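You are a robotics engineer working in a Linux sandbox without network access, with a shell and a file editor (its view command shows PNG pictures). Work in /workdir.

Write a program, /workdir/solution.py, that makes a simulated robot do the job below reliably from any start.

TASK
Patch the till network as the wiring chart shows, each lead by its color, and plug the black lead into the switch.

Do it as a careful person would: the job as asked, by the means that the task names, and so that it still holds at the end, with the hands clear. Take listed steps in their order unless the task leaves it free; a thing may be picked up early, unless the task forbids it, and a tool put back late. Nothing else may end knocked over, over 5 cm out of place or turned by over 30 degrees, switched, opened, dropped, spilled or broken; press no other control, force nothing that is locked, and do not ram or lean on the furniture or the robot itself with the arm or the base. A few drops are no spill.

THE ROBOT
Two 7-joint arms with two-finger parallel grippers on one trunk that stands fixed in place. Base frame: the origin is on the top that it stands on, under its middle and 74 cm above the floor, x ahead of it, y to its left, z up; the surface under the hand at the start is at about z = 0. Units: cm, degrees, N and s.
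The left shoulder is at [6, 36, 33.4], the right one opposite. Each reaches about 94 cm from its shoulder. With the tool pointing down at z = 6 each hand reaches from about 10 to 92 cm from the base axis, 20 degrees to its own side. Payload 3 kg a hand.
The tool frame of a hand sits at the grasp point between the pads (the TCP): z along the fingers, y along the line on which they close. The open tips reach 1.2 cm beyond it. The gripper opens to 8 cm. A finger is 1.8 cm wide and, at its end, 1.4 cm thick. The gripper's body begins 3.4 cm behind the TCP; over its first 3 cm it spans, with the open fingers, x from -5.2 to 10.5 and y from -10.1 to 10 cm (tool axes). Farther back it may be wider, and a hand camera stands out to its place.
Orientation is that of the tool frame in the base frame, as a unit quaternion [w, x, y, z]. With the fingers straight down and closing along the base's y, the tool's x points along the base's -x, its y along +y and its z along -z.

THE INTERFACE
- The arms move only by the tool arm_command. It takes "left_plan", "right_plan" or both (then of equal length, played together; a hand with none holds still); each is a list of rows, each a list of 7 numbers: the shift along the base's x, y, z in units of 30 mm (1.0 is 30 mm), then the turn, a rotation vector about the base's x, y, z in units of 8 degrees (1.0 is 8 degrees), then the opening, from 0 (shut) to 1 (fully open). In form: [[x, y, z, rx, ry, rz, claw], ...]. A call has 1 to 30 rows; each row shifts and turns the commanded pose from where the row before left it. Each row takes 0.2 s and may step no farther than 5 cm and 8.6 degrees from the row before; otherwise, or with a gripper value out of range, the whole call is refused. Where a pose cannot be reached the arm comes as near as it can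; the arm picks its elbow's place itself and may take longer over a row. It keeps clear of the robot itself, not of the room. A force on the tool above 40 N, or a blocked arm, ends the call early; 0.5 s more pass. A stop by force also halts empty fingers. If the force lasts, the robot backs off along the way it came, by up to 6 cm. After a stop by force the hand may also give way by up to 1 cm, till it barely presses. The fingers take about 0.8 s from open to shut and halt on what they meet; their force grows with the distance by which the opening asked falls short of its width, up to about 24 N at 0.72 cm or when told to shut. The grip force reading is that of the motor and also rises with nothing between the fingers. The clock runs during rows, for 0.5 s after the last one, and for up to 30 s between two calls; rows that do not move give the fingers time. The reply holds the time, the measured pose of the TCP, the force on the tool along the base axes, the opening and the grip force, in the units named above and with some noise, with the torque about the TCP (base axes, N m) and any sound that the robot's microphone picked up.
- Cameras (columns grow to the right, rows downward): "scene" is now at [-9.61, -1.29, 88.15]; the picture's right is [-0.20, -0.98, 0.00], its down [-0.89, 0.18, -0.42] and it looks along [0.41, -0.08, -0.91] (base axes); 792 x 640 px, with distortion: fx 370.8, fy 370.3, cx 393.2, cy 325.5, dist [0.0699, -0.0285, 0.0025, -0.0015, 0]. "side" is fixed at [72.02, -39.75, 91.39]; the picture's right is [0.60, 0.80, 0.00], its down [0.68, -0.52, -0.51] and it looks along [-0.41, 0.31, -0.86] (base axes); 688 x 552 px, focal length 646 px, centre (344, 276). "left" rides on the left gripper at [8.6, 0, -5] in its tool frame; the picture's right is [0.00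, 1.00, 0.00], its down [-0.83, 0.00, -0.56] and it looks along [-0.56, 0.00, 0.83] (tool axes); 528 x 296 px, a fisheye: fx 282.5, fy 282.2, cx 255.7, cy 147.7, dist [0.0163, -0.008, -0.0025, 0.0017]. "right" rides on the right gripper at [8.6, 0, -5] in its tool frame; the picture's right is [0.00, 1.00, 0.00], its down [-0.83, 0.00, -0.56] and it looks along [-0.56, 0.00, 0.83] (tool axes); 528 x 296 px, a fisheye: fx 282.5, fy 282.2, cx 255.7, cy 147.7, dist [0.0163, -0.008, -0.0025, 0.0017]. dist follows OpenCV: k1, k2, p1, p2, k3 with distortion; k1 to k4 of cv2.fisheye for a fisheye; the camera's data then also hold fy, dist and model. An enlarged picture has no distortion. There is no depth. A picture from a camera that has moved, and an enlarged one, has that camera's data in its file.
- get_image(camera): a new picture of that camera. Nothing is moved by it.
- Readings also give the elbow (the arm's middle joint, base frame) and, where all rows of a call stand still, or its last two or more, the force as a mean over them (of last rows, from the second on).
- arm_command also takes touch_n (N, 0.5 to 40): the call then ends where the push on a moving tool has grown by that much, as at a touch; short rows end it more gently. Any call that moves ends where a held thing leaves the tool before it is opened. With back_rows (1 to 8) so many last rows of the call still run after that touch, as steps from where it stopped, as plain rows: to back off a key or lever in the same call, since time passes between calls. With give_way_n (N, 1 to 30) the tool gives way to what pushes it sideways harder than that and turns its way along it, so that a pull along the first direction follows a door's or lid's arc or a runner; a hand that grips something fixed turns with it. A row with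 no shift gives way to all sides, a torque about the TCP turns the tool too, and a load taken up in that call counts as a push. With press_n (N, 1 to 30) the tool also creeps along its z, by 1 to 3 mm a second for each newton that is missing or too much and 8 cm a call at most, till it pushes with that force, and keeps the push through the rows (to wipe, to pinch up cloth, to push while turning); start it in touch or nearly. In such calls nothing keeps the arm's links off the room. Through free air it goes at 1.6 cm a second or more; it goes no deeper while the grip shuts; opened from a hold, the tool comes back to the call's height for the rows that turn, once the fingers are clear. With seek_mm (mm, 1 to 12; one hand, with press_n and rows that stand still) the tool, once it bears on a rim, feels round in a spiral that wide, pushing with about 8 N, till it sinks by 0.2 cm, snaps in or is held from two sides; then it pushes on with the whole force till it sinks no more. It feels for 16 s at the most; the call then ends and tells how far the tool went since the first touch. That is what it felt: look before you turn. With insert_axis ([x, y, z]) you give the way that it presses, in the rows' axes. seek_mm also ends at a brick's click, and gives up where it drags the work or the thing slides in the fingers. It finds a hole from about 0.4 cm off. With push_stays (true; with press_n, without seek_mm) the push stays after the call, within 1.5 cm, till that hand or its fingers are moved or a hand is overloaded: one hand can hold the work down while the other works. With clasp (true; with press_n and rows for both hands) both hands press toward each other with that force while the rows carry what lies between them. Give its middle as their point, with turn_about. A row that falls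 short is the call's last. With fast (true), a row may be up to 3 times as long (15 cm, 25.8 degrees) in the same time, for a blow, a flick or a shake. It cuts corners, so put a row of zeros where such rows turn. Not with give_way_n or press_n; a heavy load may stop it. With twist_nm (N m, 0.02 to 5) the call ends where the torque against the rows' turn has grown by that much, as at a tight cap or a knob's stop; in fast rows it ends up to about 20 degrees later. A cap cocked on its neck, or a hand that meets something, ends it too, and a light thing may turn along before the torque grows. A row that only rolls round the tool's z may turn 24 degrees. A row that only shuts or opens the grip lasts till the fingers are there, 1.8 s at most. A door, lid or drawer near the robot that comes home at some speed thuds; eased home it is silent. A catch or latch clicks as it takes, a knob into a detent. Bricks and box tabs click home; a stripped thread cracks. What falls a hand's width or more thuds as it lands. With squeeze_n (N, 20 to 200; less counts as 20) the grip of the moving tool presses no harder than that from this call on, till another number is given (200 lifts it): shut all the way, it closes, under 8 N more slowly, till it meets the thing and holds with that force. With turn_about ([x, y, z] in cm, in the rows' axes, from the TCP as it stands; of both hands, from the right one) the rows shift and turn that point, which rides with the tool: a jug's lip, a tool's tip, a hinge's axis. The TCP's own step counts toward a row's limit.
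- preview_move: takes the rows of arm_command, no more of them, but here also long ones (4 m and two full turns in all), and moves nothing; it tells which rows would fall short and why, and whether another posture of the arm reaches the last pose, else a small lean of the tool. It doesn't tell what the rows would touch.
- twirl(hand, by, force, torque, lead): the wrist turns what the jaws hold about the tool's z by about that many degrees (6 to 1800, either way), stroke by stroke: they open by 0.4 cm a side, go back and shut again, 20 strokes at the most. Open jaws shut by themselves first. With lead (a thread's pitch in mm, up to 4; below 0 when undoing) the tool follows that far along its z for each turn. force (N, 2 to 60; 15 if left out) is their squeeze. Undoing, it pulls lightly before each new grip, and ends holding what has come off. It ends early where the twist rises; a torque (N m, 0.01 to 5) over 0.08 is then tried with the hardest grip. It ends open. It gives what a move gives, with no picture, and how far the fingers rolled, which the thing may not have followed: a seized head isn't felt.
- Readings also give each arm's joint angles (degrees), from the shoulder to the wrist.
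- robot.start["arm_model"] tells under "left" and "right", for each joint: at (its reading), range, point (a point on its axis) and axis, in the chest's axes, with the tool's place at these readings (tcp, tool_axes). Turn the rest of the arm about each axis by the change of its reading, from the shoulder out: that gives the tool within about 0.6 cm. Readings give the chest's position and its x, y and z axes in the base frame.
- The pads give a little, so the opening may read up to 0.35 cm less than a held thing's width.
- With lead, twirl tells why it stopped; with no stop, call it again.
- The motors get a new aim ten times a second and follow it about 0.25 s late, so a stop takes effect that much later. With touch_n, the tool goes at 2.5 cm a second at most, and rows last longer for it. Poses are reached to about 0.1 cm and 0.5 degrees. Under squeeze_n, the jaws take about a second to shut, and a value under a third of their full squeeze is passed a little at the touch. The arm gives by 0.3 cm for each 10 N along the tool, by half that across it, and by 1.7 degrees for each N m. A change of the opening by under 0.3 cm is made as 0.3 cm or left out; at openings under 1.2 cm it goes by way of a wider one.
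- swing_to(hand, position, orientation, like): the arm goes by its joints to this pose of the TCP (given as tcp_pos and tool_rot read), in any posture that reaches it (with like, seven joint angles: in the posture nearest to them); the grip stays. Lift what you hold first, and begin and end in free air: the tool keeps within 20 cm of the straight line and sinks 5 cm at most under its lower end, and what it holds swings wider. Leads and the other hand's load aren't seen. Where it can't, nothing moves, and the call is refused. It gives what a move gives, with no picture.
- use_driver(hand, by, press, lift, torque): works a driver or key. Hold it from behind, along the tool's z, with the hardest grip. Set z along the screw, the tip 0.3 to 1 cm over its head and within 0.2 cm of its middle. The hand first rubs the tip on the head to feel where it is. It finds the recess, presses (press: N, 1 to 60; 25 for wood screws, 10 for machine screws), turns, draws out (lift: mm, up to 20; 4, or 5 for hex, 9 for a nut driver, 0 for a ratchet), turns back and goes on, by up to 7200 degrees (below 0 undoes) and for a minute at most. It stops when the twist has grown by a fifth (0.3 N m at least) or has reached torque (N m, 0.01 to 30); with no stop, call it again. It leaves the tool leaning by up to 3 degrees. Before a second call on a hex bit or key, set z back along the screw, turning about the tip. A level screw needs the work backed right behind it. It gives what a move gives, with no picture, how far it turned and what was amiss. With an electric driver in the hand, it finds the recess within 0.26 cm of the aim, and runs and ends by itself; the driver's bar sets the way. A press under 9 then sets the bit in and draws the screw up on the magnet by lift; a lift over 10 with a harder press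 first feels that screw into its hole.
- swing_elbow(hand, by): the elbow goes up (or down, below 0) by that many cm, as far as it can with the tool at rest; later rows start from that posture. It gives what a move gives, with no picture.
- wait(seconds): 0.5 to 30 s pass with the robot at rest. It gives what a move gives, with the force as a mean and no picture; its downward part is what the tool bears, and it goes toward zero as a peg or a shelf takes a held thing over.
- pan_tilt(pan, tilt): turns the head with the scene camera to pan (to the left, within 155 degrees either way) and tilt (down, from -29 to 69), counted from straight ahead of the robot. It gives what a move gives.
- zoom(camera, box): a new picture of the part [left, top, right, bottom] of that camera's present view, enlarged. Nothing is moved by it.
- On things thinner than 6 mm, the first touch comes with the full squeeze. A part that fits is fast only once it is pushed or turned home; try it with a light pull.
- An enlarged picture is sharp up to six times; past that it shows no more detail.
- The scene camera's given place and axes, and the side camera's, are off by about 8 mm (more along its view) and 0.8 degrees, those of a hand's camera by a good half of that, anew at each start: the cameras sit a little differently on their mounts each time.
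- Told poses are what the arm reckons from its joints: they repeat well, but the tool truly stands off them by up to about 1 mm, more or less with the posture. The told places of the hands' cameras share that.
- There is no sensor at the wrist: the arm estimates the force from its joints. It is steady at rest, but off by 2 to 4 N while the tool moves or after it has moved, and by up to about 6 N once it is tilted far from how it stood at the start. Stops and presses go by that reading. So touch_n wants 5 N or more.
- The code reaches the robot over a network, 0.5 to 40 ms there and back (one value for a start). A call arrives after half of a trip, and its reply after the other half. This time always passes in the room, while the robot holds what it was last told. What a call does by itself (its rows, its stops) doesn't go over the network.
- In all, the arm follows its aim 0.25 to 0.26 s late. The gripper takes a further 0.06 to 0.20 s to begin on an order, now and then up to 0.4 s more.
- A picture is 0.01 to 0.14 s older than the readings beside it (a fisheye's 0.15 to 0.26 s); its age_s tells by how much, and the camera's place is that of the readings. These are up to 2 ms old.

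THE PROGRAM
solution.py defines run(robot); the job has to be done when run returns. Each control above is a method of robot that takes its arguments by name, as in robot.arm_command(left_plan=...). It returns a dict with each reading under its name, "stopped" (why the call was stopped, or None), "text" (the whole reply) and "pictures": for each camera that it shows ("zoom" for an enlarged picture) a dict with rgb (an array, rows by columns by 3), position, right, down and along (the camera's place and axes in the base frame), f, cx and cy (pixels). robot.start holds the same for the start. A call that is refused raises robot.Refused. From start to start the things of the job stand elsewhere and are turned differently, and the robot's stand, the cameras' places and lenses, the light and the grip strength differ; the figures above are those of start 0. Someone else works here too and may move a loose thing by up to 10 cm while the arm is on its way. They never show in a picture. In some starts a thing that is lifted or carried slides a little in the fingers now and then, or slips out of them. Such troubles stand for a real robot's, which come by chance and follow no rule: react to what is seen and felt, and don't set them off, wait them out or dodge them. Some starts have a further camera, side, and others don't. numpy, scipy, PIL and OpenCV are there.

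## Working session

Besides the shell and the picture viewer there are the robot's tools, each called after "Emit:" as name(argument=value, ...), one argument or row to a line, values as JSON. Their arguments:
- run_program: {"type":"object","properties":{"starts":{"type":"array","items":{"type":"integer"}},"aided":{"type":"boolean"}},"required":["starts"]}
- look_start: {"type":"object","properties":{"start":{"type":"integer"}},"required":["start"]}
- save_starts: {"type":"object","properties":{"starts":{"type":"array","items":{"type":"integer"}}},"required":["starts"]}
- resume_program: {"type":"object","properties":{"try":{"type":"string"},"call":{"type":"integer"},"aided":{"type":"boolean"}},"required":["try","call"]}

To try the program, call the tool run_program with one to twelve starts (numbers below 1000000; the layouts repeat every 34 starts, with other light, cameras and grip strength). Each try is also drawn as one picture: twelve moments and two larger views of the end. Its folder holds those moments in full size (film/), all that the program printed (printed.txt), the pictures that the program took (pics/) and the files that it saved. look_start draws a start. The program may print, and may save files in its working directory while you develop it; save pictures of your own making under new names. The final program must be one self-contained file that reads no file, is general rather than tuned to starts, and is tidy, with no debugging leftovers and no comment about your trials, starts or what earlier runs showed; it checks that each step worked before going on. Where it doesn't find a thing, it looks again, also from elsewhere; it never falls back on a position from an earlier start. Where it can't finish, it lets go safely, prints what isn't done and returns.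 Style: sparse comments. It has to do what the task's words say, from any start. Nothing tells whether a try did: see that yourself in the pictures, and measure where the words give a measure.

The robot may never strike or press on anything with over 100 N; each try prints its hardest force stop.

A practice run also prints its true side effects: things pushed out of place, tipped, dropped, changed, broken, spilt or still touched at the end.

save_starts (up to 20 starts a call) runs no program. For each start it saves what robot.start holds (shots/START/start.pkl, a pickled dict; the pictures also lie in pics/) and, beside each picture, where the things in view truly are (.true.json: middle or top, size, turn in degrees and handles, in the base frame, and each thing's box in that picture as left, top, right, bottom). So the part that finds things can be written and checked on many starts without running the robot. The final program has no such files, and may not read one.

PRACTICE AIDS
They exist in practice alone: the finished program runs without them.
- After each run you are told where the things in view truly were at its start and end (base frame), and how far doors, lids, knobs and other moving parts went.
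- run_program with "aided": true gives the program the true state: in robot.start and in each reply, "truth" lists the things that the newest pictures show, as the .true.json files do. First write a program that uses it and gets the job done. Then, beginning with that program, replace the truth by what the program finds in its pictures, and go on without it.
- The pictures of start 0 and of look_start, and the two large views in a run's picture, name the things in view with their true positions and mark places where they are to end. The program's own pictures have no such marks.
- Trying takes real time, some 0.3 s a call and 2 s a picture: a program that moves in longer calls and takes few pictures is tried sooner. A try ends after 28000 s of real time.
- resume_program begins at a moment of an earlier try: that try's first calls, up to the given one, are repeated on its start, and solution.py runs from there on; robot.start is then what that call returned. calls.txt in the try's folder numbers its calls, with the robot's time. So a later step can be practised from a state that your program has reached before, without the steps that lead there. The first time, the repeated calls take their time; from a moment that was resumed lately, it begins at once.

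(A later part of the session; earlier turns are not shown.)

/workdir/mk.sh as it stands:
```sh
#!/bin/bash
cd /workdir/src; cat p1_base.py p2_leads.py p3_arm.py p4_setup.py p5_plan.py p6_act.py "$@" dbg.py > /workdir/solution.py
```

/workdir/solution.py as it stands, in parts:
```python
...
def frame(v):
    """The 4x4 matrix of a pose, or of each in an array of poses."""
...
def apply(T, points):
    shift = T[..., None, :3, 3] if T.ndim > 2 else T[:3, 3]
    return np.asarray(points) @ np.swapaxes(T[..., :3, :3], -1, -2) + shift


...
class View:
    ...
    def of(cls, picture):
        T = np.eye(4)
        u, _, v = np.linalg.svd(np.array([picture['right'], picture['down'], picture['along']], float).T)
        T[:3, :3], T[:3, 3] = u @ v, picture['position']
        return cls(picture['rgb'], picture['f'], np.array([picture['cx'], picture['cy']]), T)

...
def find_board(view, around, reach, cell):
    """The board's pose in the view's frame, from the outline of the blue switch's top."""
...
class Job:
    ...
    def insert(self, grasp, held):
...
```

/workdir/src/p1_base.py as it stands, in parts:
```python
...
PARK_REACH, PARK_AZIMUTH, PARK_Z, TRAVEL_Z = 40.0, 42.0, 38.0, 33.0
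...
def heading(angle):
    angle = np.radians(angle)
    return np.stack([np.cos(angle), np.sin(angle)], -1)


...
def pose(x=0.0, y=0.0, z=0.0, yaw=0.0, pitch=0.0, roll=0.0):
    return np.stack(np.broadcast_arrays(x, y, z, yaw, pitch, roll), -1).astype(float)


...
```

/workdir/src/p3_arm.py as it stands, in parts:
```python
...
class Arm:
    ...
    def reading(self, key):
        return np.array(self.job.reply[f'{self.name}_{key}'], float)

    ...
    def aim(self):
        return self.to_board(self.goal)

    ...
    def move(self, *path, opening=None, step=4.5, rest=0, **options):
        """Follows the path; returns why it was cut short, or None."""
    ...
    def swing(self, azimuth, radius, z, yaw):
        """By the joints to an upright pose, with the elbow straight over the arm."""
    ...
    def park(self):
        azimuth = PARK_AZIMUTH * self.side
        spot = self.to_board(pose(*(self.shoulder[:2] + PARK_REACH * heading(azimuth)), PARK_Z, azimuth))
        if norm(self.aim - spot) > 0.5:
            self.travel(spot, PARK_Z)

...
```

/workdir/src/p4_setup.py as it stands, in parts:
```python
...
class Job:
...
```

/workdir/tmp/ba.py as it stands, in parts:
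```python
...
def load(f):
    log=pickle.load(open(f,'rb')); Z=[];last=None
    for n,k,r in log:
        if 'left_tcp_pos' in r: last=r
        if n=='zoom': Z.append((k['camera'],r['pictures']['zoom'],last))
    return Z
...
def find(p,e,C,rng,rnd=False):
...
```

View /workdir/runs/011_start0/film.png

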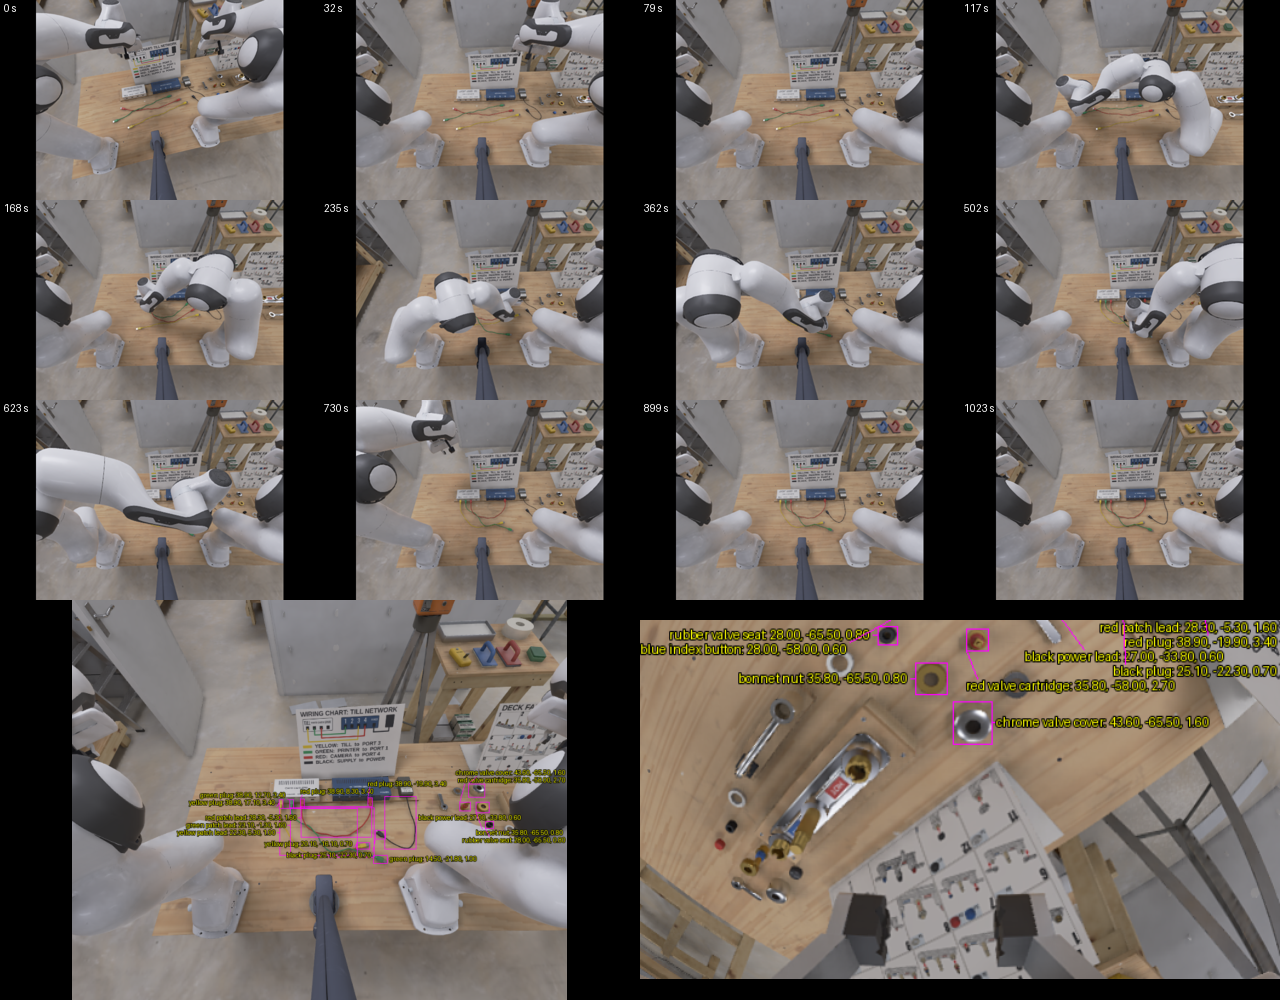

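```bash
cd /workdir; cut -c1-200 runs/011_start0/printed.txt | tail -n +171 | grep -v 'plugged\|option\|plan \|down' | head -130
```

```text
[255 383s] DO yellow 6 plug left [-13.87 -38.61   1.33 -80.33   0.     0.  ] True
[259 392s]    fit [-13.67 -40.19   0.7  -81.41   0.     0.  ] [-13.72 -39.96   0.55 -81.43  -0.82  -2.38] 0.901 [('yellow', array([0.07, 0.05, 3.41, 1.85, 0.  ])), ('yellow', array([-13.84, -39.83,   
[262 394s]    fit [-13.65 -40.42   0.7  -81.58   0.     0.  ] [-13.71 -40.03   0.52 -81.13  -1.4   -0.88] 1.0 [('yellow', array([0.07, 0.05, 3.41, 1.85, 0.  ])), ('yellow', array([-13.84, -39.83,   0.
[266 398s]    width 1.46
[268 400s]    held [ 1.44  0.14 -0.8   0.05 -3.31 -0.34] 0.931 1.46 [-13.64 -40.04   5.71 -81.01  -3.15  -0.35] [('yellow', array([0.07, 0.05, 3.41, 1.85, 0.  ])), ('yellow', array([-13.74, -39.83,   
[272 405s]    held [ 1.41 -0.07 -0.63  0.55 10.78  0.3 ] 0.981 1.44 [ -3.76 -33.02   3.06   0.22  14.22   0.63] [('yellow', array([0.07, 0.05, 3.41, 1.85, 0.  ])), ('yellow', array([ -3.92, -32.96,   
[273 406s] destinations [(array([-17.71, -36.03, -81.13]), np.float64(1.7), np.True_, np.float64(1.0)), (array([-17.71, -36.03, -96.13]), np.float64(1.7), np.True_, np.float64(1.0))]
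   # 276 stopped in row 4 (left hand): the force on the tool changed by as much as was asked; the commanded pose now lies on the row's line, as far along as the tool got []
[281 420s] DO yellow 6 cable left [-18.64 -29.83   1.26 -78.89   0.     0.  ] False
[292 433s]    width 0.42
[293 436s] destinations [(array([-13.47, -39.92, -79.64]), np.float64(1.6), np.True_, np.float64(0.96)), (array([-13.47, -39.92, -64.64]), np.float64(1.6), np.True_, np.float64(0.96))]
[301 447s] DO yellow 6 plug left [-13.91 -38.33   1.33 -78.44   0.     0.  ] True
the left arm did not arrive (out of reach); looking again
[308 460s] DO yellow 6 cable left [-14.89 -33.65   1.26 -78.03   0.     0.  ] False
[319 473s]    width 0.4
[320 476s] destinations [(array([-17.61, -35.72, -78.03]), np.float64(1.7), np.True_, np.float64(1.0)), (array([-17.61, -35.72, -93.03]), np.float64(1.7), np.True_, np.float64(1.0))]
[328 487s] DO yellow 6 cable right [-19.86 -23.62   1.26  91.1    0.     0.  ] False
[339 500s]    width 0.4
[340 502s] destinations [(array([ -21.59,  -31.6 , -138.4 ]), np.float64(4.2), np.True_, np.float64(0.96)), (array([ -15.59,  -39.6 , -108.4 ]), np.float64(4.2), np.True_, np.float64(0.81))]
[348 515s] DO yellow 6 plug right [-13.65 -38.04   1.97  96.54   0.    16.  ] False
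[352 522s]    fit [-14.11 -39.01   0.7  -85.37   0.     0.  ] [-14.06 -39.07   0.38 -83.35   2.51  -2.83] 0.793 [('yellow', array([0.07, 0.04, 3.41, 0.85, 0.  ])), ('yellow', array([-13.97, -39.33,   
the yellow lead cannot be taken that way; looking again
[356 527s] DO yellow 6 cable left [-14.31 -34.27   1.26 -84.8    0.     0.  ] False
[367 540s]    width 0.43
[368 542s] destinations [(array([-17.91, -37.46, -99.8 ]), np.float64(2.0), np.True_, np.float64(0.93)), (array([-19.91, -35.46, -99.8 ]), np.float64(2.1), np.True_, np.float64(0.96))]
[376 554s] DO yellow 6 cable right [-17.41 -31.2    1.42  88.83 -12.     0.  ] False
[387 566s]    width 0.42
[388 568s] destinations [(array([-19.84, -33.62, -94.17]), np.float64(1.4), np.True_, np.float64(1.0)), (array([ -19.84,  -33.62, -109.17]), np.float64(1.7), np.True_, np.float64(1.0))]
[396 579s] DO green 4 plug left [ -29.43  -36.85    1.51 -109.29   14.      0.  ] True
   REFUSED swing_to it found no way there; nothing moved
it found no way there; nothing moved; looking again
[400 584s] DO green 4 plug left [ -29.43  -36.86    1.51 -108.86   14.      0.  ] True
   REFUSED swing_to it found no way there; nothing moved
it found no way there; nothing moved; looking again
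[404 590s] DO green 4 cable left [ -27.92  -32.45    1.26 -108.11    0.      0.  ] False
[415 603s]    width 0.4
[416 605s] destinations [(array([ -25.83,  -32.36, -108.86]), np.float64(2.5), np.True_, np.float64(0.96)), (array([-25.83, -32.36, -93.86]), np.float64(2.9), np.True_, np.float64(1.0))]
[424 617s] DO green 4 cable left [ -25.64  -33.73    1.26 -113.13    0.      0.  ] False
[435 631s]    width 0.4
[436 633s] destinations [(array([ -26.74,  -32.24, -101.88]), np.float64(3.4), np.True_, np.float64(1.0)), (array([-14.74, -40.24, -86.88]), np.float64(3.7), np.True_, np.float64(0.96))]
[444 645s] DO green 4 cable right [-25.22 -27.63   1.42 242.5   12.     0.  ] False
[455 659s]    width 0.42
[456 661s] destinations [(array([ -26.08,  -32.  , -125.  ]), np.float64(2.6), np.True_, np.float64(1.0)), (array([ -28.08,  -34.  , -110.  ]), np.float64(5.7), np.True_, np.float64(0.67))]
[464 675s] DO green 4 cable left [ -22.84  -33.81    1.26 -108.      0.      0.  ] False
the green lead cannot be taken that way; looking again
[472 689s] DO green 4 plug left [ -24.54  -38.15    1.51 -114.     14.      0.  ] True
   REFUSED swing_to it found no way there; nothing moved
it found no way there; nothing moved; looking again
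[476 694s] DO green 4 cable right [-21.62 -21.31   1.26  89.09   0.     0.  ] False
the green lead cannot be taken that way; looking again
[484 709s] DO black 8 plug left [ -9.43 -54.59   1.33  28.5    0.     0.  ] True
the left arm did not arrive (out of reach); looking again
[491 726s] DO black 8 plug left [ -9.42 -54.62   1.33  29.09   0.     0.  ] True
the left arm did not arrive (out of reach); looking again
[498 744s] DO black 8 plug left [ -9.42 -54.6    1.33  29.17   0.     0.  ] True
the left arm did not arrive (out of reach); looking again
[505 761s] DO black 8 plug left [ -9.42 -54.6    1.33  29.17   0.     0.  ] True
the left arm did not arrive (out of reach); looking again
[512 776s] DO black 8 cable left [-12.47 -56.24   1.42  27.35 -12.     0.  ] False
[523 791s]    width 0.32
[524 793s] destinations [(array([ -8.29, -49.77,  -1.15]), np.float64(0.9), np.True_, np.float64(1.0)), (array([ -6.29, -49.77,  -1.15]), np.float64(1.0), np.True_, np.float64(1.0))]
[532 806s] DO black 8 cable left [-12.94 -49.8    1.42   0.5  -12.     0.  ] False
[543 821s]    width 0.29
[544 823s] destinations [(array([-10.07, -45.89, -17.5 ]), np.float64(1.0), np.True_, np.float64(0.96)), (array([-10.07, -43.89, -17.5 ]), np.float64(1.3), np.True_, np.float64(1.0))]
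[552 835s] DO black 8 plug left [-12.69 -44.57   1.33  34.69   0.     0.  ] True
the left arm did not arrive (out of reach); looking again
[559 849s] DO black 8 cable left [ -16.32  -47.23    1.42 -140.04   12.      0.  ] False
[570 862s]    width 0.3
[571 864s] destinations [(array([ -7.55, -41.82,  19.71]), np.float64(1.0), np.True_, np.float64(1.0)), (array([ -7.55, -43.82,  19.71]), np.float64(1.3), np.True_, np.float64(1.0))]
[579 875s] DO black 8 plug right [ -8.69 -42.29   1.47  19.62 -10.     0.  ] False
[582 880s]    fit [ -7.53 -41.63   0.7   21.61   0.     0.  ] [ -7.69 -41.68   0.97  21.65   3.67  -1.25] 0.723 [('black', array([ -7.69, -41.69,   0.71,  21.85,   0.  ]))]
[585 882s]    fit [ -7.26 -41.52   0.7   21.77   0.     0.  ] [ -7.54 -41.62   0.62  22.26  -1.27  -0.09] 0.694 [('black', array([ -7.69, -41.69,   0.71,  21.85,   0.  ]))]
[589 886s]    width 1.44
[590 889s] destinations [(array([ -9.54, -37.62,  22.26]), np.float64(3.8), np.True_, np.float64(0.7)), (array([ -9.54, -37.62,   7.26]), np.float64(4.2), np.True_, np.float64(0.7))]
[598 899s] DO black 8 plug right [-10.63 -38.28   1.47  28.91 -10.     0.  ] False
[601 904s]    fit [ -9.41 -37.52   0.7   29.42   0.     0.  ] [ -9.6  -37.61   0.94  29.48   1.6    0.76] 0.761 [('black', array([ -9.62, -37.61,   0.71,  28.85,   0.  ]))]
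[604 906s]    fit [ -9.25 -37.43   0.7   29.17   0.     0.  ] [ -9.55 -37.57   0.67  28.98  -1.44   1.9 ] 0.757 [('black', array([ -9.62, -37.61,   0.71,  28.85,   0.  ]))]
[608 910s]    width 1.44
[609 912s] destinations [(array([ -7.55, -41.57,  13.98]), np.float64(2.6), np.True_, np.float64(0.96)), (array([ -7.55, -41.57,  -1.02]), np.float64(3.7), np.True_, np.float64(0.93))]
   # 612 stopped in row 4 (right hand): the force on the tool changed by as much as was asked; the commanded pose now lies on the row's line, as far along as the tool got []
[616 923s] DO black 8 plug right [ -8.67 -41.98   1.47  15.   -10.     0.  ] False
[619 928s]    fit [ -7.37 -41.6    0.7   15.     0.     0.  ] [ -7.5  -41.62   0.86  16.13   4.89  -0.44] 0.607 [('black', array([ -7.66, -41.58,   0.71,  13.85,   0.  ]))]
[622 930s]    fit [ -7.21 -41.51   0.7   15.     0.     0.  ] [ -7.45 -41.57   0.6   14.65  -1.01   1.19] 0.759 [('black', array([ -7.66, -41.58,   0.71,  13.85,   0.  ]))]
[626 934s]    width 1.44
[627 936s] destinations [(array([ -9.45, -37.57,  14.65]), np.float64(3.4), np.True_, np.float64(0.74)), (array([ -5.45, -49.57,  14.65]), np.float64(4.4), np.True_, np.float64(0.93))]
[635 946s] DO black 8 drag left [-10.56 -38.13   2.62   0.     5.     0.  ] False
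[639 955s]    fit [ -9.19 -37.45   0.7   27.79   0.     0.  ] [ -9.49 -37.55   0.67  28.47   0.37  -9.03] 0.664 [('black', array([ -9.62, -37.51,   0.71,  28.85,   0.  ]))]
[642 958s]    fit [ -8.99 -37.5    0.7   24.61   0.     0.  ] [ -9.51 -37.55   0.72  28.06   1.3   -3.84] 0.855 [('black', array([ -9.62, -37.51,   0.71,  28.85,   0.  ]))]
[651 971s] DO black 8 cable left [ -18.01  -41.94    1.42 -126.25   12.      0.  ] False
[662 985s]    width 0.3
[663 987s] destinations [(array([-10.21, -39.47,  20.  ]), np.float64(2.9), np.True_, np.float64(0.96)), (array([ -8.21, -41.47,  20.  ]), np.float64(3.4), np.True_, np.float64(1.0))]
[671 1000s] DO black 8 drag left [-11.31 -39.63   2.62   0.     5.     0.  ] False
[675 1008s]    fit [ -9.85 -38.95   0.7   27.56   0.     0.  ] [-10.04 -39.02   0.55  28.82   3.35  -6.96] 0.688 [('black', array([-10.22, -38.9 ,   0.71,  28.85,   0.  ]))]
[678 1009s]    fit [ -9.74 -38.91   0.7   27.     0.     0.  ] [-10.12 -39.     0.64  27.12  -0.89  -2.5 ] 0.881 [('black', array([-10.22, -38.9 ,   0.71,  28.85,   0.  ]))]
Not done: yellow in PORT 3, green in PORT 1, black in POWER
real 1058 cpu 57 calls 688
```

```bash
cd /workdir; python - <<'E'
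import pickle,numpy as np
np.set_printoptions(precision=2,suppress=True,linewidth=200)
L=pickle.load(open('runs/011_start0/log.pkl','rb'))
for i in list(range(38,50))+list(range(194,202)):
    n,k,r=L[i]
    kk={a:(np.array(b).sum(0) if 'plan' in a else np.array(b) if isinstance(b,list) else b) for a,b in k.items()}
    print(i,n,kk)
    if isinstance(r,dict):
        if n=='preview_move': print('    ',r['text'][:600])
        elif 'left_tcp_pos' in r: print('    ',r['left_tcp_pos'],r['left_joint angles'],r['right_tcp_pos'],r['right_joint angles'],[l for l in r['text'].split('\n') if not l.startswith(('left','right','chest','head','time'))])
    else: print('    ',r)
print(L[0][2]['arm_model'])
E
```

```text
38 zoom {'camera': 'scene', 'box': array([240., 296., 619., 461.])}
39 swing_to {'hand': 'right', 'position': array([ 56.17, -21.68,  35.5 ]), 'orientation': array([ 0.  , -0.27,  0.96,  0.  ]), 'like': array([ 15.93,  -5.38,   0.  , 121.43,   0.  ,  63.95, -15.09])}
     [35.75, 62.82, 38.04] [-40.7, -27.8, -1.1, 139.4, -0.7, 68.6, 0.6] [56.17, -21.61, 35.48] [14.8, -5.4, 1.1, 121.5, 0.2, 63.8, -15.2] []
40 swing_to {'hand': 'right', 'position': array([23.89, 25.82, 33.  ]), 'orientation': array([ 0.  ,  0.79, -0.62,  0.  ]), 'like': array([ 73.85,  16.74,   0.  ,  96.56,   0.  ,  66.71, -30.17])}
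     it found no way there; nothing moved
41 swing_to {'hand': 'right', 'position': array([ 35.72, -62.77,  38.  ]), 'orientation': array([0.  , 0.36, 0.93, 0.  ]), 'like': array([-42.  , -27.96,   0.  , 139.6 ,   0.  ,  68.36,  -0.  ])}
     [35.78, 62.79, 38.04] [-40.7, -27.8, -1.1, 139.4, -0.7, 68.6, 0.6] [35.7, -62.8, 38.01] [-40.7, -27.8, -1.2, 139.4, -0.5, 68.7, 0.5] []
42 zoom {'camera': 'scene', 'box': array([240., 296., 619., 461.])}
43 swing_to {'hand': 'left', 'position': array([55.06, 26.48, 35.5 ]), 'orientation': array([0.  , 0.18, 0.98, 0.  ]), 'like': array([ 10.98,  -9.14,   0.  , 125.61,   0.  ,  63.53,  -9.37])}
     [55.05, 26.46, 35.46] [10.4, -9.0, 0.6, 125.5, 0.1, 63.8, -9.3] [35.67, -62.81, 38.01] [-40.7, -27.8, -1.2, 139.4, -0.6, 68.7, 0.4] []
44 swing_to {'hand': 'left', 'position': array([ 32.31, -17.88,  33.  ]), 'orientation': array([0.  , 0.66, 0.75, 0.  ]), 'like': array([ 63.96,   8.97,   0.  , 107.38,   0.  ,  63.65, -18.74])}
     [32.24, -17.97, 32.97] [62.5, 9.1, 1.7, 107.2, -0.3, 63.7, -18.3] [35.69, -62.78, 38.03] [-40.7, -27.8, -1.2, 139.4, -0.6, 68.7, 0.4] []
45 arm_command {'left_plan': array([ 0.  , -0.  , -6.45,  0.21, -1.61,  0.  ,  2.62])}
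     [32.3, -17.93, 13.58] [68.0, 23.5, -2.3, 118.8, -19.7, 35.6, -0.7] [35.7, -62.78, 38.03] [-40.7, -27.8, -1.2, 139.4, -0.6, 68.7, 0.4] []
46 zoom {'camera': 'left', 'box': array([106.,  88., 406.,  92.])}
47 arm_command {'left_plan': array([ 0.  ,  0.  ,  6.45, -0.21,  1.61, -0.  ,  2.25])}
     [32.26, -17.9, 32.95] [60.8, 8.9, 3.3, 107.5, -0.4, 63.4, -18.6] [35.7, -62.77, 38.03] [-40.6, -27.8, -1.2, 139.4, -0.6, 68.7, 0.5] []
48 swing_to {'hand': 'left', 'position': array([55.06, 26.48, 35.5 ]), 'orientation': array([0.  , 0.18, 0.98, 0.  ]), 'like': array([ 10.98,  -9.14,   0.  , 125.61,   0.  ,  63.53,  -9.37])}
     [55.07, 26.36, 35.5] [11.4, -9.1, -0.2, 125.5, -0.2, 63.6, -9.1] [35.71, -62.77, 38.0] [-40.6, -27.8, -1.2, 139.4, -0.6, 68.7, 0.5] []
49 swing_to {'hand': 'left', 'position': array([35.72, 62.77, 38.  ]), 'orientation': array([ 0.  , -0.36,  0.93,  0.  ]), 'like': array([-42.  , -27.96,   0.  , 139.6 ,   0.  ,  68.36,  -0.  ])}
     [35.66, 62.67, 38.0] [-40.6, -28.2, -1.1, 139.8, -0.7, 68.3, 0.8] [35.72, -62.76, 38.0] [-40.6, -27.8, -1.2, 139.4, -0.6, 68.7, 0.5] []
194 zoom {'camera': 'scene', 'box': array([240., 296., 619., 461.])}
195 swing_to {'hand': 'left', 'position': array([54.01, 23.14, 35.5 ]), 'orientation': array([0.  , 0.17, 0.99, 0.  ]), 'like': array([ 14.99,  -9.6 ,   0.  , 126.1 ,   0.  ,  63.5 ,  -4.27])}
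     [54.05, 23.04, 35.5] [14.3, -9.5, 0.8, 126.0, -0.1, 63.5, -4.1] [35.79, -62.74, 37.97] [-40.5, -27.9, -1.3, 139.6, -0.6, 68.3, 0.4] []
196 swing_to {'hand': 'left', 'position': array([ 24.38, -20.51,  33.  ]), 'orientation': array([0.  , 0.65, 0.76, 0.  ]), 'like': array([ 71.97,   8.05,   0.  , 108.61,   0.  ,  63.34,  -8.53])}
     [24.34, -20.54, 33.04] [68.1, 8.0, 4.1, 108.6, -0.6, 63.3, -8.0] [35.79, -62.73, 37.97] [-40.5, -27.9, -1.3, 139.6, -0.6, 68.3, 0.4] []
197 arm_command {'left_plan': array([ 0.  ,  0.  , -6.56,  0.  ,  0.  ,  0.  ,  2.62])}
     [24.37, -20.49, 32.29] [68.1, 8.3, 4.1, 109.3, -0.6, 62.3, -8.0] [35.8, -62.73, 37.96] [-40.5, -27.9, -1.3, 139.6, -0.6, 68.3, 0.4] []
198 arm_command {'left_plan': array([-0.  ,  0.  ,  6.56,  0.  ,  0.  ,  0.  ,  2.25])}
     [24.46, -20.47, 51.93] [66.4, 7.6, 6.1, 81.4, -0.8, 91.0, -8.0] [35.8, -62.72, 37.97] [-40.5, -27.9, -1.2, 139.6, -0.6, 68.3, 0.4] []
199 swing_to {'hand': 'left', 'position': array([54.01, 23.14, 35.5 ]), 'orientation': array([0.  , 0.17, 0.99, 0.  ]), 'like': array([ 14.99,  -9.6 ,   0.  , 126.1 ,   0.  ,  63.5 ,  -4.27])}
     [54.05, 23.14, 35.54] [14.8, -9.7, 0.2, 126.1, 0.1, 63.4, -4.3] [35.79, -62.74, 37.98] [-40.5, -27.9, -1.3, 139.6, -0.6, 68.3, 0.3] []
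200 swing_to {'hand': 'left', 'position': array([35.72, 62.77, 38.  ]), 'orientation': array([ 0.  , -0.36,  0.93,  0.  ]), 'like': array([-42.  , -27.96,   0.  , 139.6 ,   0.  ,  68.36,   0.  ])}
     [35.72, 62.8, 38.05] [-40.6, -28.0, -1.4, 139.6, -0.4, 68.4, 0.6] [35.8, -62.74, 37.98] [-40.5, -27.9, -1.3, 139.6, -0.6, 68.3, 0.4] []
201 zoom {'camera': 'scene', 'box': array([240., 296., 619., 461.])}
{'left': {'at': [26.88, 5.17, 3.59, 114.18, -0.38, 60.68, 30.65], 'range': [[-164.0, 164.0], [-99.0, 99.0], [-164.0, 164.0], [6.0, 174.0], [-164.0, 164.0], [-33.0, 179.0], [-209.0, 119.0]], 'point': [[6.0, 36.0, 0.0], [6.0, 36.0, 0.0], [8.54, 34.71, 31.47], [15.62, 30.54, 30.73], [47.93, 11.47, 19.1], [47.93, 11.47, 19.1], [55.5, 6.99, 8.4]], 'axis': [[0.0, 0.0, -1.0], [0.4522, 0.8919, 0.0], [-0.0804, 0.0408, -0.9959], [0.5069, 0.862, -0.0056], [-0.75, 0.4443, 0.4901], [0.5097, 0.8603, 0.0002], [0.0002, -0.0003, 1.0]], 'slides': [False, False, False, False, False, False, False], 'tcp': [55.49, 6.99, -1.6], 'tool_axes': [[-1.0, 0.0, 0.0002], [0.0, 1.0, 0.0003], [-0.0002, 0.0003, -1.0]]}, 'right': {'at': [-17.61, -13.51, 1.21, 140.71, 0.32, 52.77, -16.69], 'range': [[-164.0, 164.0], [-99.0, 99.0], [-164.0, 164.0], [6.0, 174.0], [-164.0, 164.0], [-33.0, 179.0], [-209.0, 119.0]], 'point': [[6.0, -36.0, 0.0], [6.0, -36.0, 0.0], [-1.04, -33.77, 30.73], [6.66, -36.03, 32.66], [40.76, -46.17, 16.01], [40.76, -46.17, 16.01], [49.19, -48.69, 5.31]], 'axis': [[0.0, 0.0, 1.0], [0.3025, 0.9531, 0.0], [-0.2227, 0.0707, 0.9723], [0.2829, 0.9591, -0.0049], [0.7631, -0.2282, -0.6046], [0.2862, 0.9582, -0.0004], [0.0003, -0.0005, -1.0]], 'slides': [False, False, False, False, False, False, False], 'tcp': [49.2, -48.7, -4.69], 'tool_axes': [[-1.0, -0.001, -0.0003], [-0.001, 1.0, -0.0005], [0.0003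, -0.0005, -1.0]]}}
```

```bash
cd /workdir; cat src/x2.py | head -40; cat > src/x3.py <<'E'


def run(robot):
    job = Job(robot)
    left, right = job.arms
    for arm in job.arms:
        arm.move(np.r_[arm.aim[:2], max(arm.aim[2], PARK_Z), arm.aim[3:]])
    job.park()
    def pv(arm, path):
        rows = np.array(arm.rows(path, 4.5)); merged = []
        for group in np.array_split(rows, min(len(rows), 30)):
            turn = Rotation.identity()
            for row in group: turn = Rotation.from_rotvec(8.0 * row[3:6], degrees=True) * turn
            merged.append(np.r_[group[:, :3].sum(0), turn.as_rotvec(degrees=True) / 8.0, group[-1, 6]].tolist())
        return robot.preview_move(**{f'{arm.name}_plan': merged})['text']
    shown = set()
    for mover, idle in ((left, right), (right, left)):
        s = idle.side
        mover.swing(s * 10, 48, 35, s * 10)
        mover.swing(s * 55, 50, 33, s * 70)
        mover.opening = 3.0
        for az, rad in ((42, 40), (42, 55), (90, 45), (125, 45)):
            idle.swing(s * az, rad, 38, s * az)
            print('idle', idle.name, az, rad, idle.reading('joint angles'))
            for yaw in (90, 0):
                out = []
                for direction in (0, 20, 40, 60):
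                    lo, hi = 12.0, 34.0
                    for _ in range(4):
                        r = (lo + hi) / 2
                        xy = idle.shoulder[:2] + r * heading(-s * direction)
                        t = pv(mover, [pose(*xy, 33, s * yaw), pose(*xy, 1.3, s * yaw)])
                        if 'fall short' in t:
                            lo = r
                            if len(shown) < 6 and t[-60:] not in shown: shown.add(t[-60:]); print('   ', t)
                        else: hi = r
                    out.append(hi)
                print('   yaw', yaw, np.array(out))
        idle.swing(s * 80, 40, 38, s * 80)
        idle.swing(s * 42, 40, 38, s * 42)
        mover.park()
E
./mk.sh x3.py
```

```text
def run(robot):
    import re
    job = Job(robot); L, R = job.arms
    job.park(); DBG('parked')
    def why(arm, path):
        rows = np.array(arm.rows(path, 4.5)); rows = [r.tolist() for r in rows][:30]
        t = robot.preview_move(**{arm.name + '_plan': rows})['text']
        if 'fall short' not in t: return '.'
        if not hasattr(why, 'seen'): why.seen = set()
        k = re.sub(r'[\d.]+', '', t)
        if k not in why.seen: why.seen.add(k); print('      ', t[:400])
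        return 'A' if 'other arm' in t else 'T' if ('trunk' in t or 'head' in t or 'body' in t) else 'x'
    def scan(arm, xs, ys, yaw, pitch=0, roll=0):
        print(arm.name, 'yaw', yaw, 'pitch', pitch, 'roll', roll, 'ys', ys)
        for x in xs:
            print(f'  x={x:3d} ', ' '.join(why(arm, [pose(x, y, 12, yaw, pitch, roll), pose(x, y, 1.5, yaw, pitch, roll)]) for y in ys))
    R.travel(pose(30, 18, 0, 90)); DBG('swung', R.reading('joint angles')); R.go(pose(30, 18, 16, 90))
    xs, ys = [32, 29, 26, 23, 20, 17, 14], [38, 34, 30, 26, 22, 18, 14]
    scan(R, xs, ys, 90)
    scan(R, xs[2:], ys[:-1], 90, 0, 15)
    scan(R, xs[2:], ys[:-1], 90, 15, 0)
    L.swing(90, 40, 38, 90); DBG('left at 90')
    scan(R, xs, ys, 90)
    L.swing(42, 40, 38, 42)
    R.travel(pose(25, 0, 0, 90)); R.go(pose(25, 0, 16, 90))
    scan(R, [21, 18, 15, 12, 9], [12, 8, 4, 0, -4], 90)
    scan(R, [21, 18, 15, 12, 9], [12, 8, 4, 0, -4], 135)
    R.park(); DBG('parked')
    L.travel(pose(25, -5, 0, -45)); L.go(pose(25, -5, 16, -45))
    scan(L, [21, 18, 15, 12, 9, 6], [0, -4, -8, -12, -16], -45)
    L.park(); DBG('parked')
```

Emit:
run_program(
  starts=[0],
)

```text
start 0: the program ran to its end; ended at 54 s after 280 calls; force stops 0; side effects: none; picture: runs/012_start0/film.png
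truly, at the start (base frame, cm): yellow patch lead middle [21.3, -5.8, 0.3]; yellow plug middle [16.1, 17.5, 0.7], turned 12.0 degrees; yellow plug middle [26.3, -29.2, 0.7], turned -168.0 degrees; green patch lead middle [30.0, 5.2, 0.5]; green plug middle [23.3, 28.1, 0.7], turned 14.0 degrees; green plug middle [35.1, -18.1, 0.7], turned -174.0 degrees; red patch lead middle [28.3, -1.2, 0.3]; red plug middle [32.5, 21.9, 0.7], turned -24.0 degrees; red plug middle [30.3, -24.9, 0.7], turned -169.0 degrees; black power lead middle [30.1, -41.8, 0.6]; black plug middle [30.6, -37.1, 0.7], turned -62.0 degrees; chrome spout nut middle [43.6, -58.0, 0.6], turned -90.0 degrees; faucet lever middle [38.6, -50.2, 0.8], turned 0.0 degrees; wiring chart middle [61.6, -11.8, 13.3], turned -88.0 degrees; red valve cartridge middle [35.8, -58.0, 2.7], turned -70.0 degrees; chrome valve cover middle [43.6, -65.5, 1.6], turned -90.0 degrees
truly, at the end (base frame, cm): yellow patch lead middle [21.3, -5.8, 0.3]; yellow plug middle [16.1, 17.5, 0.7], turned 12.0 degrees; yellow plug middle [26.3, -29.2, 0.7], turned -168.0 degrees; green patch lead middle [30.0, 5.2, 0.5]; green plug middle [23.3, 28.1, 0.7], turned 14.0 degrees; green plug middle [35.1, -18.1, 0.7], turned -174.0 degrees; red patch lead middle [28.3, -1.2, 0.3]; red plug middle [32.5, 21.9, 0.7], turned -24.0 degrees; red plug middle [30.3, -24.9, 0.7], turned -169.0 degrees; black power lead middle [30.1, -41.8, 0.6]; black plug middle [30.6, -37.1, 0.7], turned -62.0 degrees; red valve cartridge middle [35.8, -58.0, 2.7], turned -70.0 degrees; chrome valve cover middle [43.6, -65.5, 1.6], turned -90.0 degrees; bonnet nut middle [35.8, -65.5, 0.8], turned -90.0 degrees; rubber valve seat middle [28.0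, -65.5, 0.8], turned -90.0 degrees; blue index button middle [28.0, -58.0, 0.6], turned -90.0 degrees
 14, 15, 16 (row 12: the arm would meet the other arm; short by 3.8 cm and 0.0 degrees; another posture of the arm reaches the last pose)
   yaw 90 [25.75 24.38 24.38 21.62]
   yaw 0 [25.75 24.38 24.38 24.38]
idle right 42 55 [-40.   -1.4  -2.  113.1   0.   68.2  -0.1]
    left hand would fall short: row 5, 6, 7, 8, 9, 10, 11, 12, 13, 14 (row 5: the arm would meet the other arm; short by 1.0 cm and 1.0 degrees; no clear posture reaches the last pose from here; it does with the tool turned by [0.0, 15.0, 0.0] degrees about the base axes)
   yaw 90 [25.75 24.38 23.   21.62]
    left hand would fall short: row 8, 9, 10, 11, 12, 13, 14, 15, 16, 17 (row 8: the arm would meet the other arm; short by 1.7 cm and 5.0 degrees; no clear posture reaches the last pose from here; it does with the tool turned by [-15.0, 0.0, 0.0] degrees about the base axes)
   yaw 0 [27.12 25.75 23.   24.38]
idle right 90 45 [-88.1 -18.6  -1.7 131.3  -0.7  67.6   0.3]
   yaw 90 [27.12 24.38 18.88 16.12]
    left hand would fall short: row 8, 9, 10, 11, 12, 13, 14, 15, 16, 17 (row 8: the arm would meet the other arm; short by 1.4 cm and 4.0 degrees; no clear posture reaches the last pose from here; it does with the tool turned by [-30.0, 0.0, 0.0] degrees about the base axes)
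   yaw 0 [27.12 24.38 21.62 21.62]
idle right 125 45 [-122.6  -19.    -2.2  131.7   -0.8   67.1    0.4]
    left hand would fall short: row 7, 13, 14, 15 (row 7: the arm would meet the other arm; short by 3.0 cm and 2.0 degrees; no clear posture reaches the last pose from here; it does with the tool turned by [0.0, 30.0, 0.0] degrees about the base axes)
   yaw 90 [24.38 21.62 18.88 18.88]
    left hand would fall short: row 9, 16, 17 (row 9: the arm would meet the other arm; short by 2.1 cm and 5.0 degrees; no clear posture reaches the last pose from here; it does with the tool turned by [-21.0, 21.0, 0.0] degrees about the base axes)
   yaw 0 [25.75 21.62 18.88 20.25]
idle left 42 40 [-40.5 -27.8  -1.3 139.4  -0.6  68.6   0.6]
   yaw 90 [25.75 24.38 24.38 21.62]
   yaw 0 [25.75 24.38 24.38 24.38]
idle left 42 55 [-39.7  -1.3  -2.3 112.9   0.   68.6   0.1]
   yaw 90 [25.75 24.38 23.   21.62]
   yaw 0 [27.12 25.75 23.   24.38]
idle left 90 45 [-87.8 -19.1  -2.  131.9  -0.8  67.    0.7]
   yaw 90 [27.12 24.38 18.88 16.12]
   yaw 0 [27.12 24.38 21.62 21.62]
idle left 125 45 [-122.4  -18.8   -2.3  131.6   -1.1   67.3    0.9]
   yaw 90 [24.38 21.62 18.88 17.5 ]
   yaw 0 [25.75 21.62 18.88 20.25]
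real 78 cpu 1 calls 281
```

```bash
cd /workdir; ls shots/0 shots/0/pics; python - <<'E'
import sys,json,pickle,glob; sys.path.insert(0,'.'); sys.path.insert(0,'tmp')
import numpy as np
from solution import *
for s in range(34):
    st=pickle.load(open(f'shots/{s}/start.pkl','rb'))
    T={}
    pl=[]
    for f in glob.glob(f'shots/{s}/pics/*.true.json'):
        t=json.load(open(f)); t=t['things'] if isinstance(t,dict) else t
        for x in t:
            T[(x['name'],tuple(np.round(x['centre'],0)))]=x
    ch=[x for (n,_),x in T.items() if n=='wiring chart'][0]
    v=View.of(st['pictures']['scene']); b=find_board(v,(30,0),75,0.3)
    B=frame(b); 
    def d(p):
        q=apply(B,p)[:2]; return f"({q[0]:.0f},{q[1]:.0f}) L{norm(q-[6,36]):.0f} R{norm(q-[6,-36]):.0f}"
    near=[]
    for (n,c),x in T.items():
        if 'plug' in n:
            c=np.array(c[:2]); m=min(norm(c-[6,36]),norm(c-[6,-36]))
            if m<25 or norm(c)<20: near.append(f"{n.split()[0]}({c[0]:.0f},{c[1]:.0f}):{m:.0f}")
    print(s,np.round(b[[0,1,3]]),'TILL',d([-5,0,0]),' P4',d([-5,-37,0]),' PWR',d([-5,-42.8,0]),near)
E
```

```text
shots/0:
pics
start.pkl

shots/0/pics:
000_left.json
000_left.png
000_left.true.json
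000_right.json
000_right.png
000_right.true.json
000_scene.json
000_scene.png
000_scene.true.json
000_side.json
000_side.png
000_side.true.json
0 [37. 16.  2.] TILL (32,16) L33 R58  P4 (33,-21) L63 R31  PWR (33,-27) L69 R29 ['yellow(16,18):21', 'yellow(26,-29):21', 'green(23,28):19']
1 [40. 22.  0.] TILL (35,22) L33 R65  P4 (35,-15) L59 R36  PWR (35,-21) L64 R33 ['yellow(24,32):18', 'green(20,20):21', 'green(24,-27):20']
2 [38. 17.  0.] TILL (33,17) L33 R59  P4 (33,-20) L62 R31  PWR (33,-26) L67 R29 ['yellow(28,27):24', 'yellow(24,-20):24', 'green(17,21):19', 'green(23,-27):19']
3 [37. 26.  1.] TILL (32,26) L28 R67  P4 (33,-11) L54 R37  PWR (33,-17) L59 R33 ['green(18,25):16', 'green(25,-23):23']
4 [34. 31.  0.] TILL (29,31) L24 R71  P4 (29,-6) L48 R38  PWR (29,-12) L53 R34 ['yellow(28,47):25', 'green(5,22):14', 'green(13,-24):14', 'red(24,30):19', 'red(22,-18):24']
5 [40. 26.  0.] TILL (35,26) L31 R68  P4 (35,-11) L55 R38  PWR (35,-17) L60 R35 ['green(18,18):22', 'green(20,-30):15']
6 [40. 28.  1.] TILL (35,28) L30 R70  P4 (35,-9) L54 R40  PWR (35,-15) L59 R36 ['yellow(27,39):21', 'green(24,30):19', 'green(19,-18):22']
7 [23.  6. 45.] TILL (20,3) L36 R41  P4 (46,-23) L71 R42  PWR (50,-27) L77 R45 ['green(7,-7):29', 'red(12,4):33']
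8 [39. 57.  1.] TILL (34,57) L35 R97  P4 (35,20) L33 R63  PWR (35,14) L37 R58 ['yellow(19,54):22', 'yellow(18,6):32']
9 [35. 26.  1.] TILL (30,26) L25 R67  P4 (30,-11) L53 R35  PWR (30,-16) L58 R31 ['yellow(22,-18):24', 'red(30,38):24']
10 [38. 27.  0.] TILL (33,27) L28 R69  P4 (33,-10) L53 R38  PWR (33,-16) L58 R34 ['yellow(18,-22):18', 'green(21,-30):16', 'red(24,30):19']
11 [40. 26.  0.] TILL (35,26) L31 R69  P4 (35,-11) L55 R39  PWR (35,-16) L60 R35 ['yellow(26,32):20', 'green(22,19):23', 'green(18,-29):14']
12 [40. 29.  0.] TILL (35,29) L30 R71  P4 (35,-8) L53 R40  PWR (35,-14) L58 R36 ['green(16,25):15', 'green(22,-22):21', 'red(25,35):19']
13 [40. 27.  0.] TILL (35,27) L31 R69  P4 (35,-10) L55 R39  PWR (35,-16) L60 R36 ['green(23,23):21', 'green(20,-24):18', 'red(24,-23):22']
14 [41. 25.  0.] TILL (36,25) L32 R68  P4 (36,-12) L56 R39  PWR (36,-18) L61 R35 ['yellow(26,-23):24', 'green(18,22):18', 'green(14,-25):14']
15 [39. 28.  0.] TILL (34,28) L29 R70  P4 (34,-9) L53 R39  PWR (34,-15) L58 R35 ['green(19,27):16', 'green(22,-21):22']
16 [41. 37.  0.] TILL (36,37) L30 R79  P4 (36,0) L47 R47  PWR (36,-5) L51 R43 ['yellow(26,44):22', 'green(28,29):23', 'green(16,-17):21']
17 [39. 18.  0.] TILL (34,18) L33 R61  P4 (34,-19) L62 R33  PWR (34,-24) L67 R31 ['yellow(28,-30):23', 'green(10,10):26', 'green(20,-37):14']
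18 [39. 39.  0.] TILL (34,39) L29 R80  P4 (34,2) L45 R47  PWR (34,-4) L49 R43 ['green(21,30):16', 'green(12,-16):21']
19 [40. 18.  0.] TILL (35,18) L34 R61  P4 (35,-19) L62 R33  PWR (35,-25) L68 R31 ['yellow(26,-32):20', 'green(17,21):19', 'green(22,-27):18', 'red(22,22):21']
20 [39. 27.  1.] TILL (34,27) L29 R68  P4 (35,-10) L55 R38  PWR (35,-16) L60 R35 ['yellow(16,-25):15', 'green(22,32):16']
21 [35. 23.  0.] TILL (30,23) L28 R63  P4 (30,-14) L56 R33  PWR (30,-20) L61 R29 ['yellow(21,-24):19', 'green(18,24):17', 'green(9,-23):13', 'red(26,28):22', 'black(27,-31):22']
22 [40. 27.  0.] TILL (35,27) L30 R69  P4 (35,-10) L54 R39  PWR (35,-16) L59 R35 ['green(18,25):16', 'green(14,-22):16', 'red(30,35):24']
23 [41. 27.  0.] TILL (36,27) L31 R70  P4 (36,-10) L55 R40  PWR (36,-16) L60 R36 ['yellow(16,27):13', 'green(24,28):20', 'green(21,-19):23']
24 [39. 27.  0.] TILL (34,27) L29 R69  P4 (34,-10) L54 R38  PWR (34,-16) L59 R34 ['green(20,27):17', 'green(21,-21):21']
25 [39. 28.  0.] TILL (34,28) L29 R70  P4 (34,-9) L53 R39  PWR (34,-15) L58 R35 ['yellow(24,21):23', 'yellow(20,-27):17', 'green(20,27):17', 'red(29,34):23']
26 [38. 27.  2.] TILL (33,26) L29 R68  P4 (35,-11) L55 R38  PWR (35,-16) L60 R35 ['yellow(27,33):21', 'green(11,22):15', 'green(22,-24):20']
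27 [32. 36.  0.] TILL (27,36) L21 R75  P4 (27,-1) L42 R41  PWR (27,-6) L47 R36 ['green(23,52):23']
28 [40. 27.  0.] TILL (35,27) L31 R70  P4 (35,-10) L54 R39  PWR (35,-16) L59 R36 ['yellow(12,22):15', 'yellow(19,-21):20', 'green(20,23):19', 'green(11,-24):13']
29 [40. 23.  1.] TILL (35,23) L32 R66  P4 (36,-14) L58 R37  PWR (36,-20) L63 R34 ['yellow(16,18):21', 'green(19,-34):13', 'red(21,-27):17']
30 [40. 31.  0.] TILL (35,31) L29 R73  P4 (35,-6) L51 R42  PWR (35,-11) L56 R38 ['yellow(16,29):12', 'green(25,23):23', 'green(19,-23):18', 'red(30,38):24']
31 [40. 28.  0.] TILL (35,28) L30 R70  P4 (35,-9) L53 R40  PWR (35,-15) L58 R36 ['yellow(24,22):23', 'yellow(22,-26):19', 'green(16,24):16', 'green(13,-24):14', 'red(19,-16):24']
32 [42. 28.  0.] TILL (37,28) L32 R72  P4 (37,-9) L55 R42  PWR (37,-15) L60 R38 ['yellow(28,28):23', 'green(24,22):23', 'green(20,-26):17']
33 [41. 21.  1.] TILL (36,21) L33 R64  P4 (36,-16) L60 R36  PWR (37,-22) L65 R34 ['yellow(18,24):17', 'yellow(27,-23):25', 'green(25,22):24', 'green(18,-25):16']
```

```bash
cd /workdir; cat > src/x3.py <<'E'


def run(robot):
    job = Job(robot)
    left, right = job.arms
    for arm in job.arms:
        arm.move(np.r_[arm.aim[:2], max(arm.aim[2], PARK_Z), arm.aim[3:]])
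    job.park()
    def pv(arm, path):
        rows = np.array(arm.rows(path, 4.5)); merged = []
        for group in np.array_split(rows, min(len(rows), 30)):
            turn = Rotation.identity()
            for row in group: turn = Rotation.from_rotvec(8.0 * row[3:6], degrees=True) * turn
            merged.append(np.r_[group[:, :3].sum(0), turn.as_rotvec(degrees=True) / 8.0, group[-1, 6]].tolist())
        return robot.preview_move(**{f'{arm.name}_plan': merged})['text']
    def limit(mover, centre, direction, yaw, low, show=False):
        lo, hi, why = 8.0, 34.0, ''
        for _ in range(5):
            r = (lo + hi) / 2
            xy = centre + r * heading(direction)
            e = centre + 33 * heading(direction if mover is left else -35)
            t = pv(mover, [pose(*e, 33, yaw), pose(*e, low, yaw), pose(*xy, low, yaw), pose(*xy, 1.3, yaw)])
            if 'fall short' in t: lo = r; why = t[t.find('(row') + 8:][:34]
            else: hi = r
        return f'{hi:.1f} {why}'
    c = left.shoulder[:2]
    for direction in (20, 0, -30, -60):
        left.swing(direction, 36, 33, direction)
        for yaw in (90, 0, -90, -180):
            if not -205 < yaw - direction < 115: continue
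            left.swing(direction, 36, 33, yaw); left.move(opening=3.0)
            print('own', direction, yaw, [limit(left, c, direction, yaw, low) for low in (13, 7)])
    left.park()
    right.swing(10, 48, 35, 10)
    for az in (42, 90):
        left.swing(az, 42, 38, az)
        for yaw in (0, 90, 180, 270):
            right.swing(62, 58, 33, yaw); right.move(opening=3.0)
            for low in (13, 7):
                print('other', az, yaw, low, [limit(right, c, d, yaw, low) for d in (15, 0, -25, -50)])
    left.swing(42, 40, 38, 42)
    right.swing(62, 58, 33, 62)
    right.park()
E
./mk.sh x3.py
```

```text
(no output)
```

Emit:
run_program(
  starts=[0],
)

```text
start 0: the program ran to its end; ended at 140 s after 521 calls; force stops 0; side effects: none; picture: runs/013_start0/film.png
truly, at the start (base frame, cm): yellow patch lead middle [21.3, -5.8, 0.3]; yellow plug middle [16.1, 17.5, 0.7], turned 12.0 degrees; yellow plug middle [26.3, -29.2, 0.7], turned -168.0 degrees; green patch lead middle [30.0, 5.2, 0.5]; green plug middle [23.3, 28.1, 0.7], turned 14.0 degrees; green plug middle [35.1, -18.1, 0.7], turned -174.0 degrees; red patch lead middle [28.3, -1.2, 0.3]; red plug middle [32.5, 21.9, 0.7], turned -24.0 degrees; red plug middle [30.3, -24.9, 0.7], turned -169.0 degrees; black power lead middle [30.1, -41.8, 0.6]; black plug middle [30.6, -37.1, 0.7], turned -62.0 degrees; chrome spout nut middle [43.6, -58.0, 0.6], turned -90.0 degrees; faucet lever middle [38.6, -50.2, 0.8], turned 0.0 degrees; wiring chart middle [61.6, -11.8, 13.3], turned -88.0 degrees; red valve cartridge middle [35.8, -58.0, 2.7], turned -70.0 degrees; chrome valve cover middle [43.6, -65.5, 1.6], turned -90.0 degrees
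truly, at the end (base frame, cm): yellow patch lead middle [21.3, -5.8, 0.3]; yellow plug middle [16.1, 17.5, 0.7], turned 12.0 degrees; yellow plug middle [26.3, -29.2, 0.7], turned -168.0 degrees; green patch lead middle [30.0, 5.2, 0.5]; green plug middle [23.3, 28.1, 0.7], turned 14.0 degrees; green plug middle [35.1, -18.1, 0.7], turned -174.0 degrees; red patch lead middle [28.3, -1.2, 0.3]; red plug middle [32.5, 21.9, 0.7], turned -24.0 degrees; red plug middle [30.3, -24.9, 0.7], turned -169.0 degrees; black power lead middle [30.1, -41.8, 0.6]; black plug middle [30.6, -37.1, 0.7], turned -62.0 degrees; red valve cartridge middle [35.8, -58.0, 2.7], turned -70.0 degrees; chrome valve cover middle [43.6, -65.5, 1.6], turned -90.0 degrees; bonnet nut middle [35.8, -65.5, 0.8], turned -90.0 degrees; rubber valve seat middle [28.0, -65.5, 0.8], turned -90.0 degrees; blue index button middle [28.0, -58.0, 0.6], turned -90.0 degrees
arm would meet the other arm;']
other 42 90 7 ['34.0  the arm is stretched; short by 2.', '21.0  the arm would meet the other arm;', '20.2  the arm would meet the other arm;', '19.4  the arm would meet the other arm;']
other 42 180 13 ['34.0  the arm is stretched; short by 2.', '24.2  the arm would meet the other arm;', '18.6  the arm would meet the other arm;', '20.2  the arm would meet the other arm;']
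other 42 180 7 ['34.0  the arm is stretched; short by 2.', '21.0  the arm would meet the other arm;', '17.8  the arm would meet the other arm;', '19.4  the arm would meet the other arm;']
other 42 270 13 ['34.0  the arm is stretched; short by 2.', '23.4  the arm would meet the other arm;', "20.2  the arm would meet the robot's bo", '20.2  the arm would meet the other arm;']
other 42 270 7 ['34.0  the arm is stretched; short by 2.', '21.0  the arm would meet the other arm;', '20.2  the arm would meet the other arm;', '19.4  the arm would meet the other arm;']
other 90 0 13 ['34.0  the arm is stretched; short by 2.', '25.1  the arm would meet the other arm;', "21.0  the arm would meet the robot's bo", "17.8  the arm would meet the robot's bo"]
other 90 0 7 ['34.0  the arm is stretched; short by 2.', "21.8  the arm would meet the robot's bo", "20.2  the arm would meet the robot's bo", "17.8  the arm would meet the robot's bo"]
other 90 90 13 ['34.0  the arm is stretched; short by 2.', '25.1  the arm would meet the other arm;', "20.2  the arm would meet the robot's bo", '16.1  the arm would meet the other arm;']
other 90 90 7 ['34.0  the arm is stretched; short by 2.', "21.0  the arm would meet the robot's bo", "20.2  the arm would meet the robot's bo", "16.1  the arm would meet the robot's bo"]
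other 90 180 13 ['34.0  the arm is stretched; short by 2.', '24.2  the arm would meet the other arm;', '19.4  the arm would meet the other arm;', "18.6  the arm would meet the robot's bo"]
other 90 180 7 ['34.0  the arm is stretched; short by 2.', '19.4  the arm would meet the other arm;', '18.6  the arm would meet the other arm;', "18.6  the arm would meet the robot's bo"]
other 90 270 13 ['34.0  the arm is stretched; short by 2.', '24.2  the arm would meet the other arm;', "20.2  the arm would meet the robot's bo", "17.8  the arm would meet the robot's bo"]
other 90 270 7 ['34.0  the arm is stretched; short by 2.', "21.0  the arm would meet the robot's bo", "20.2  the arm would meet the robot's bo", "17.8  the arm would meet the robot's bo"]
real 171 cpu 2 calls 522
```

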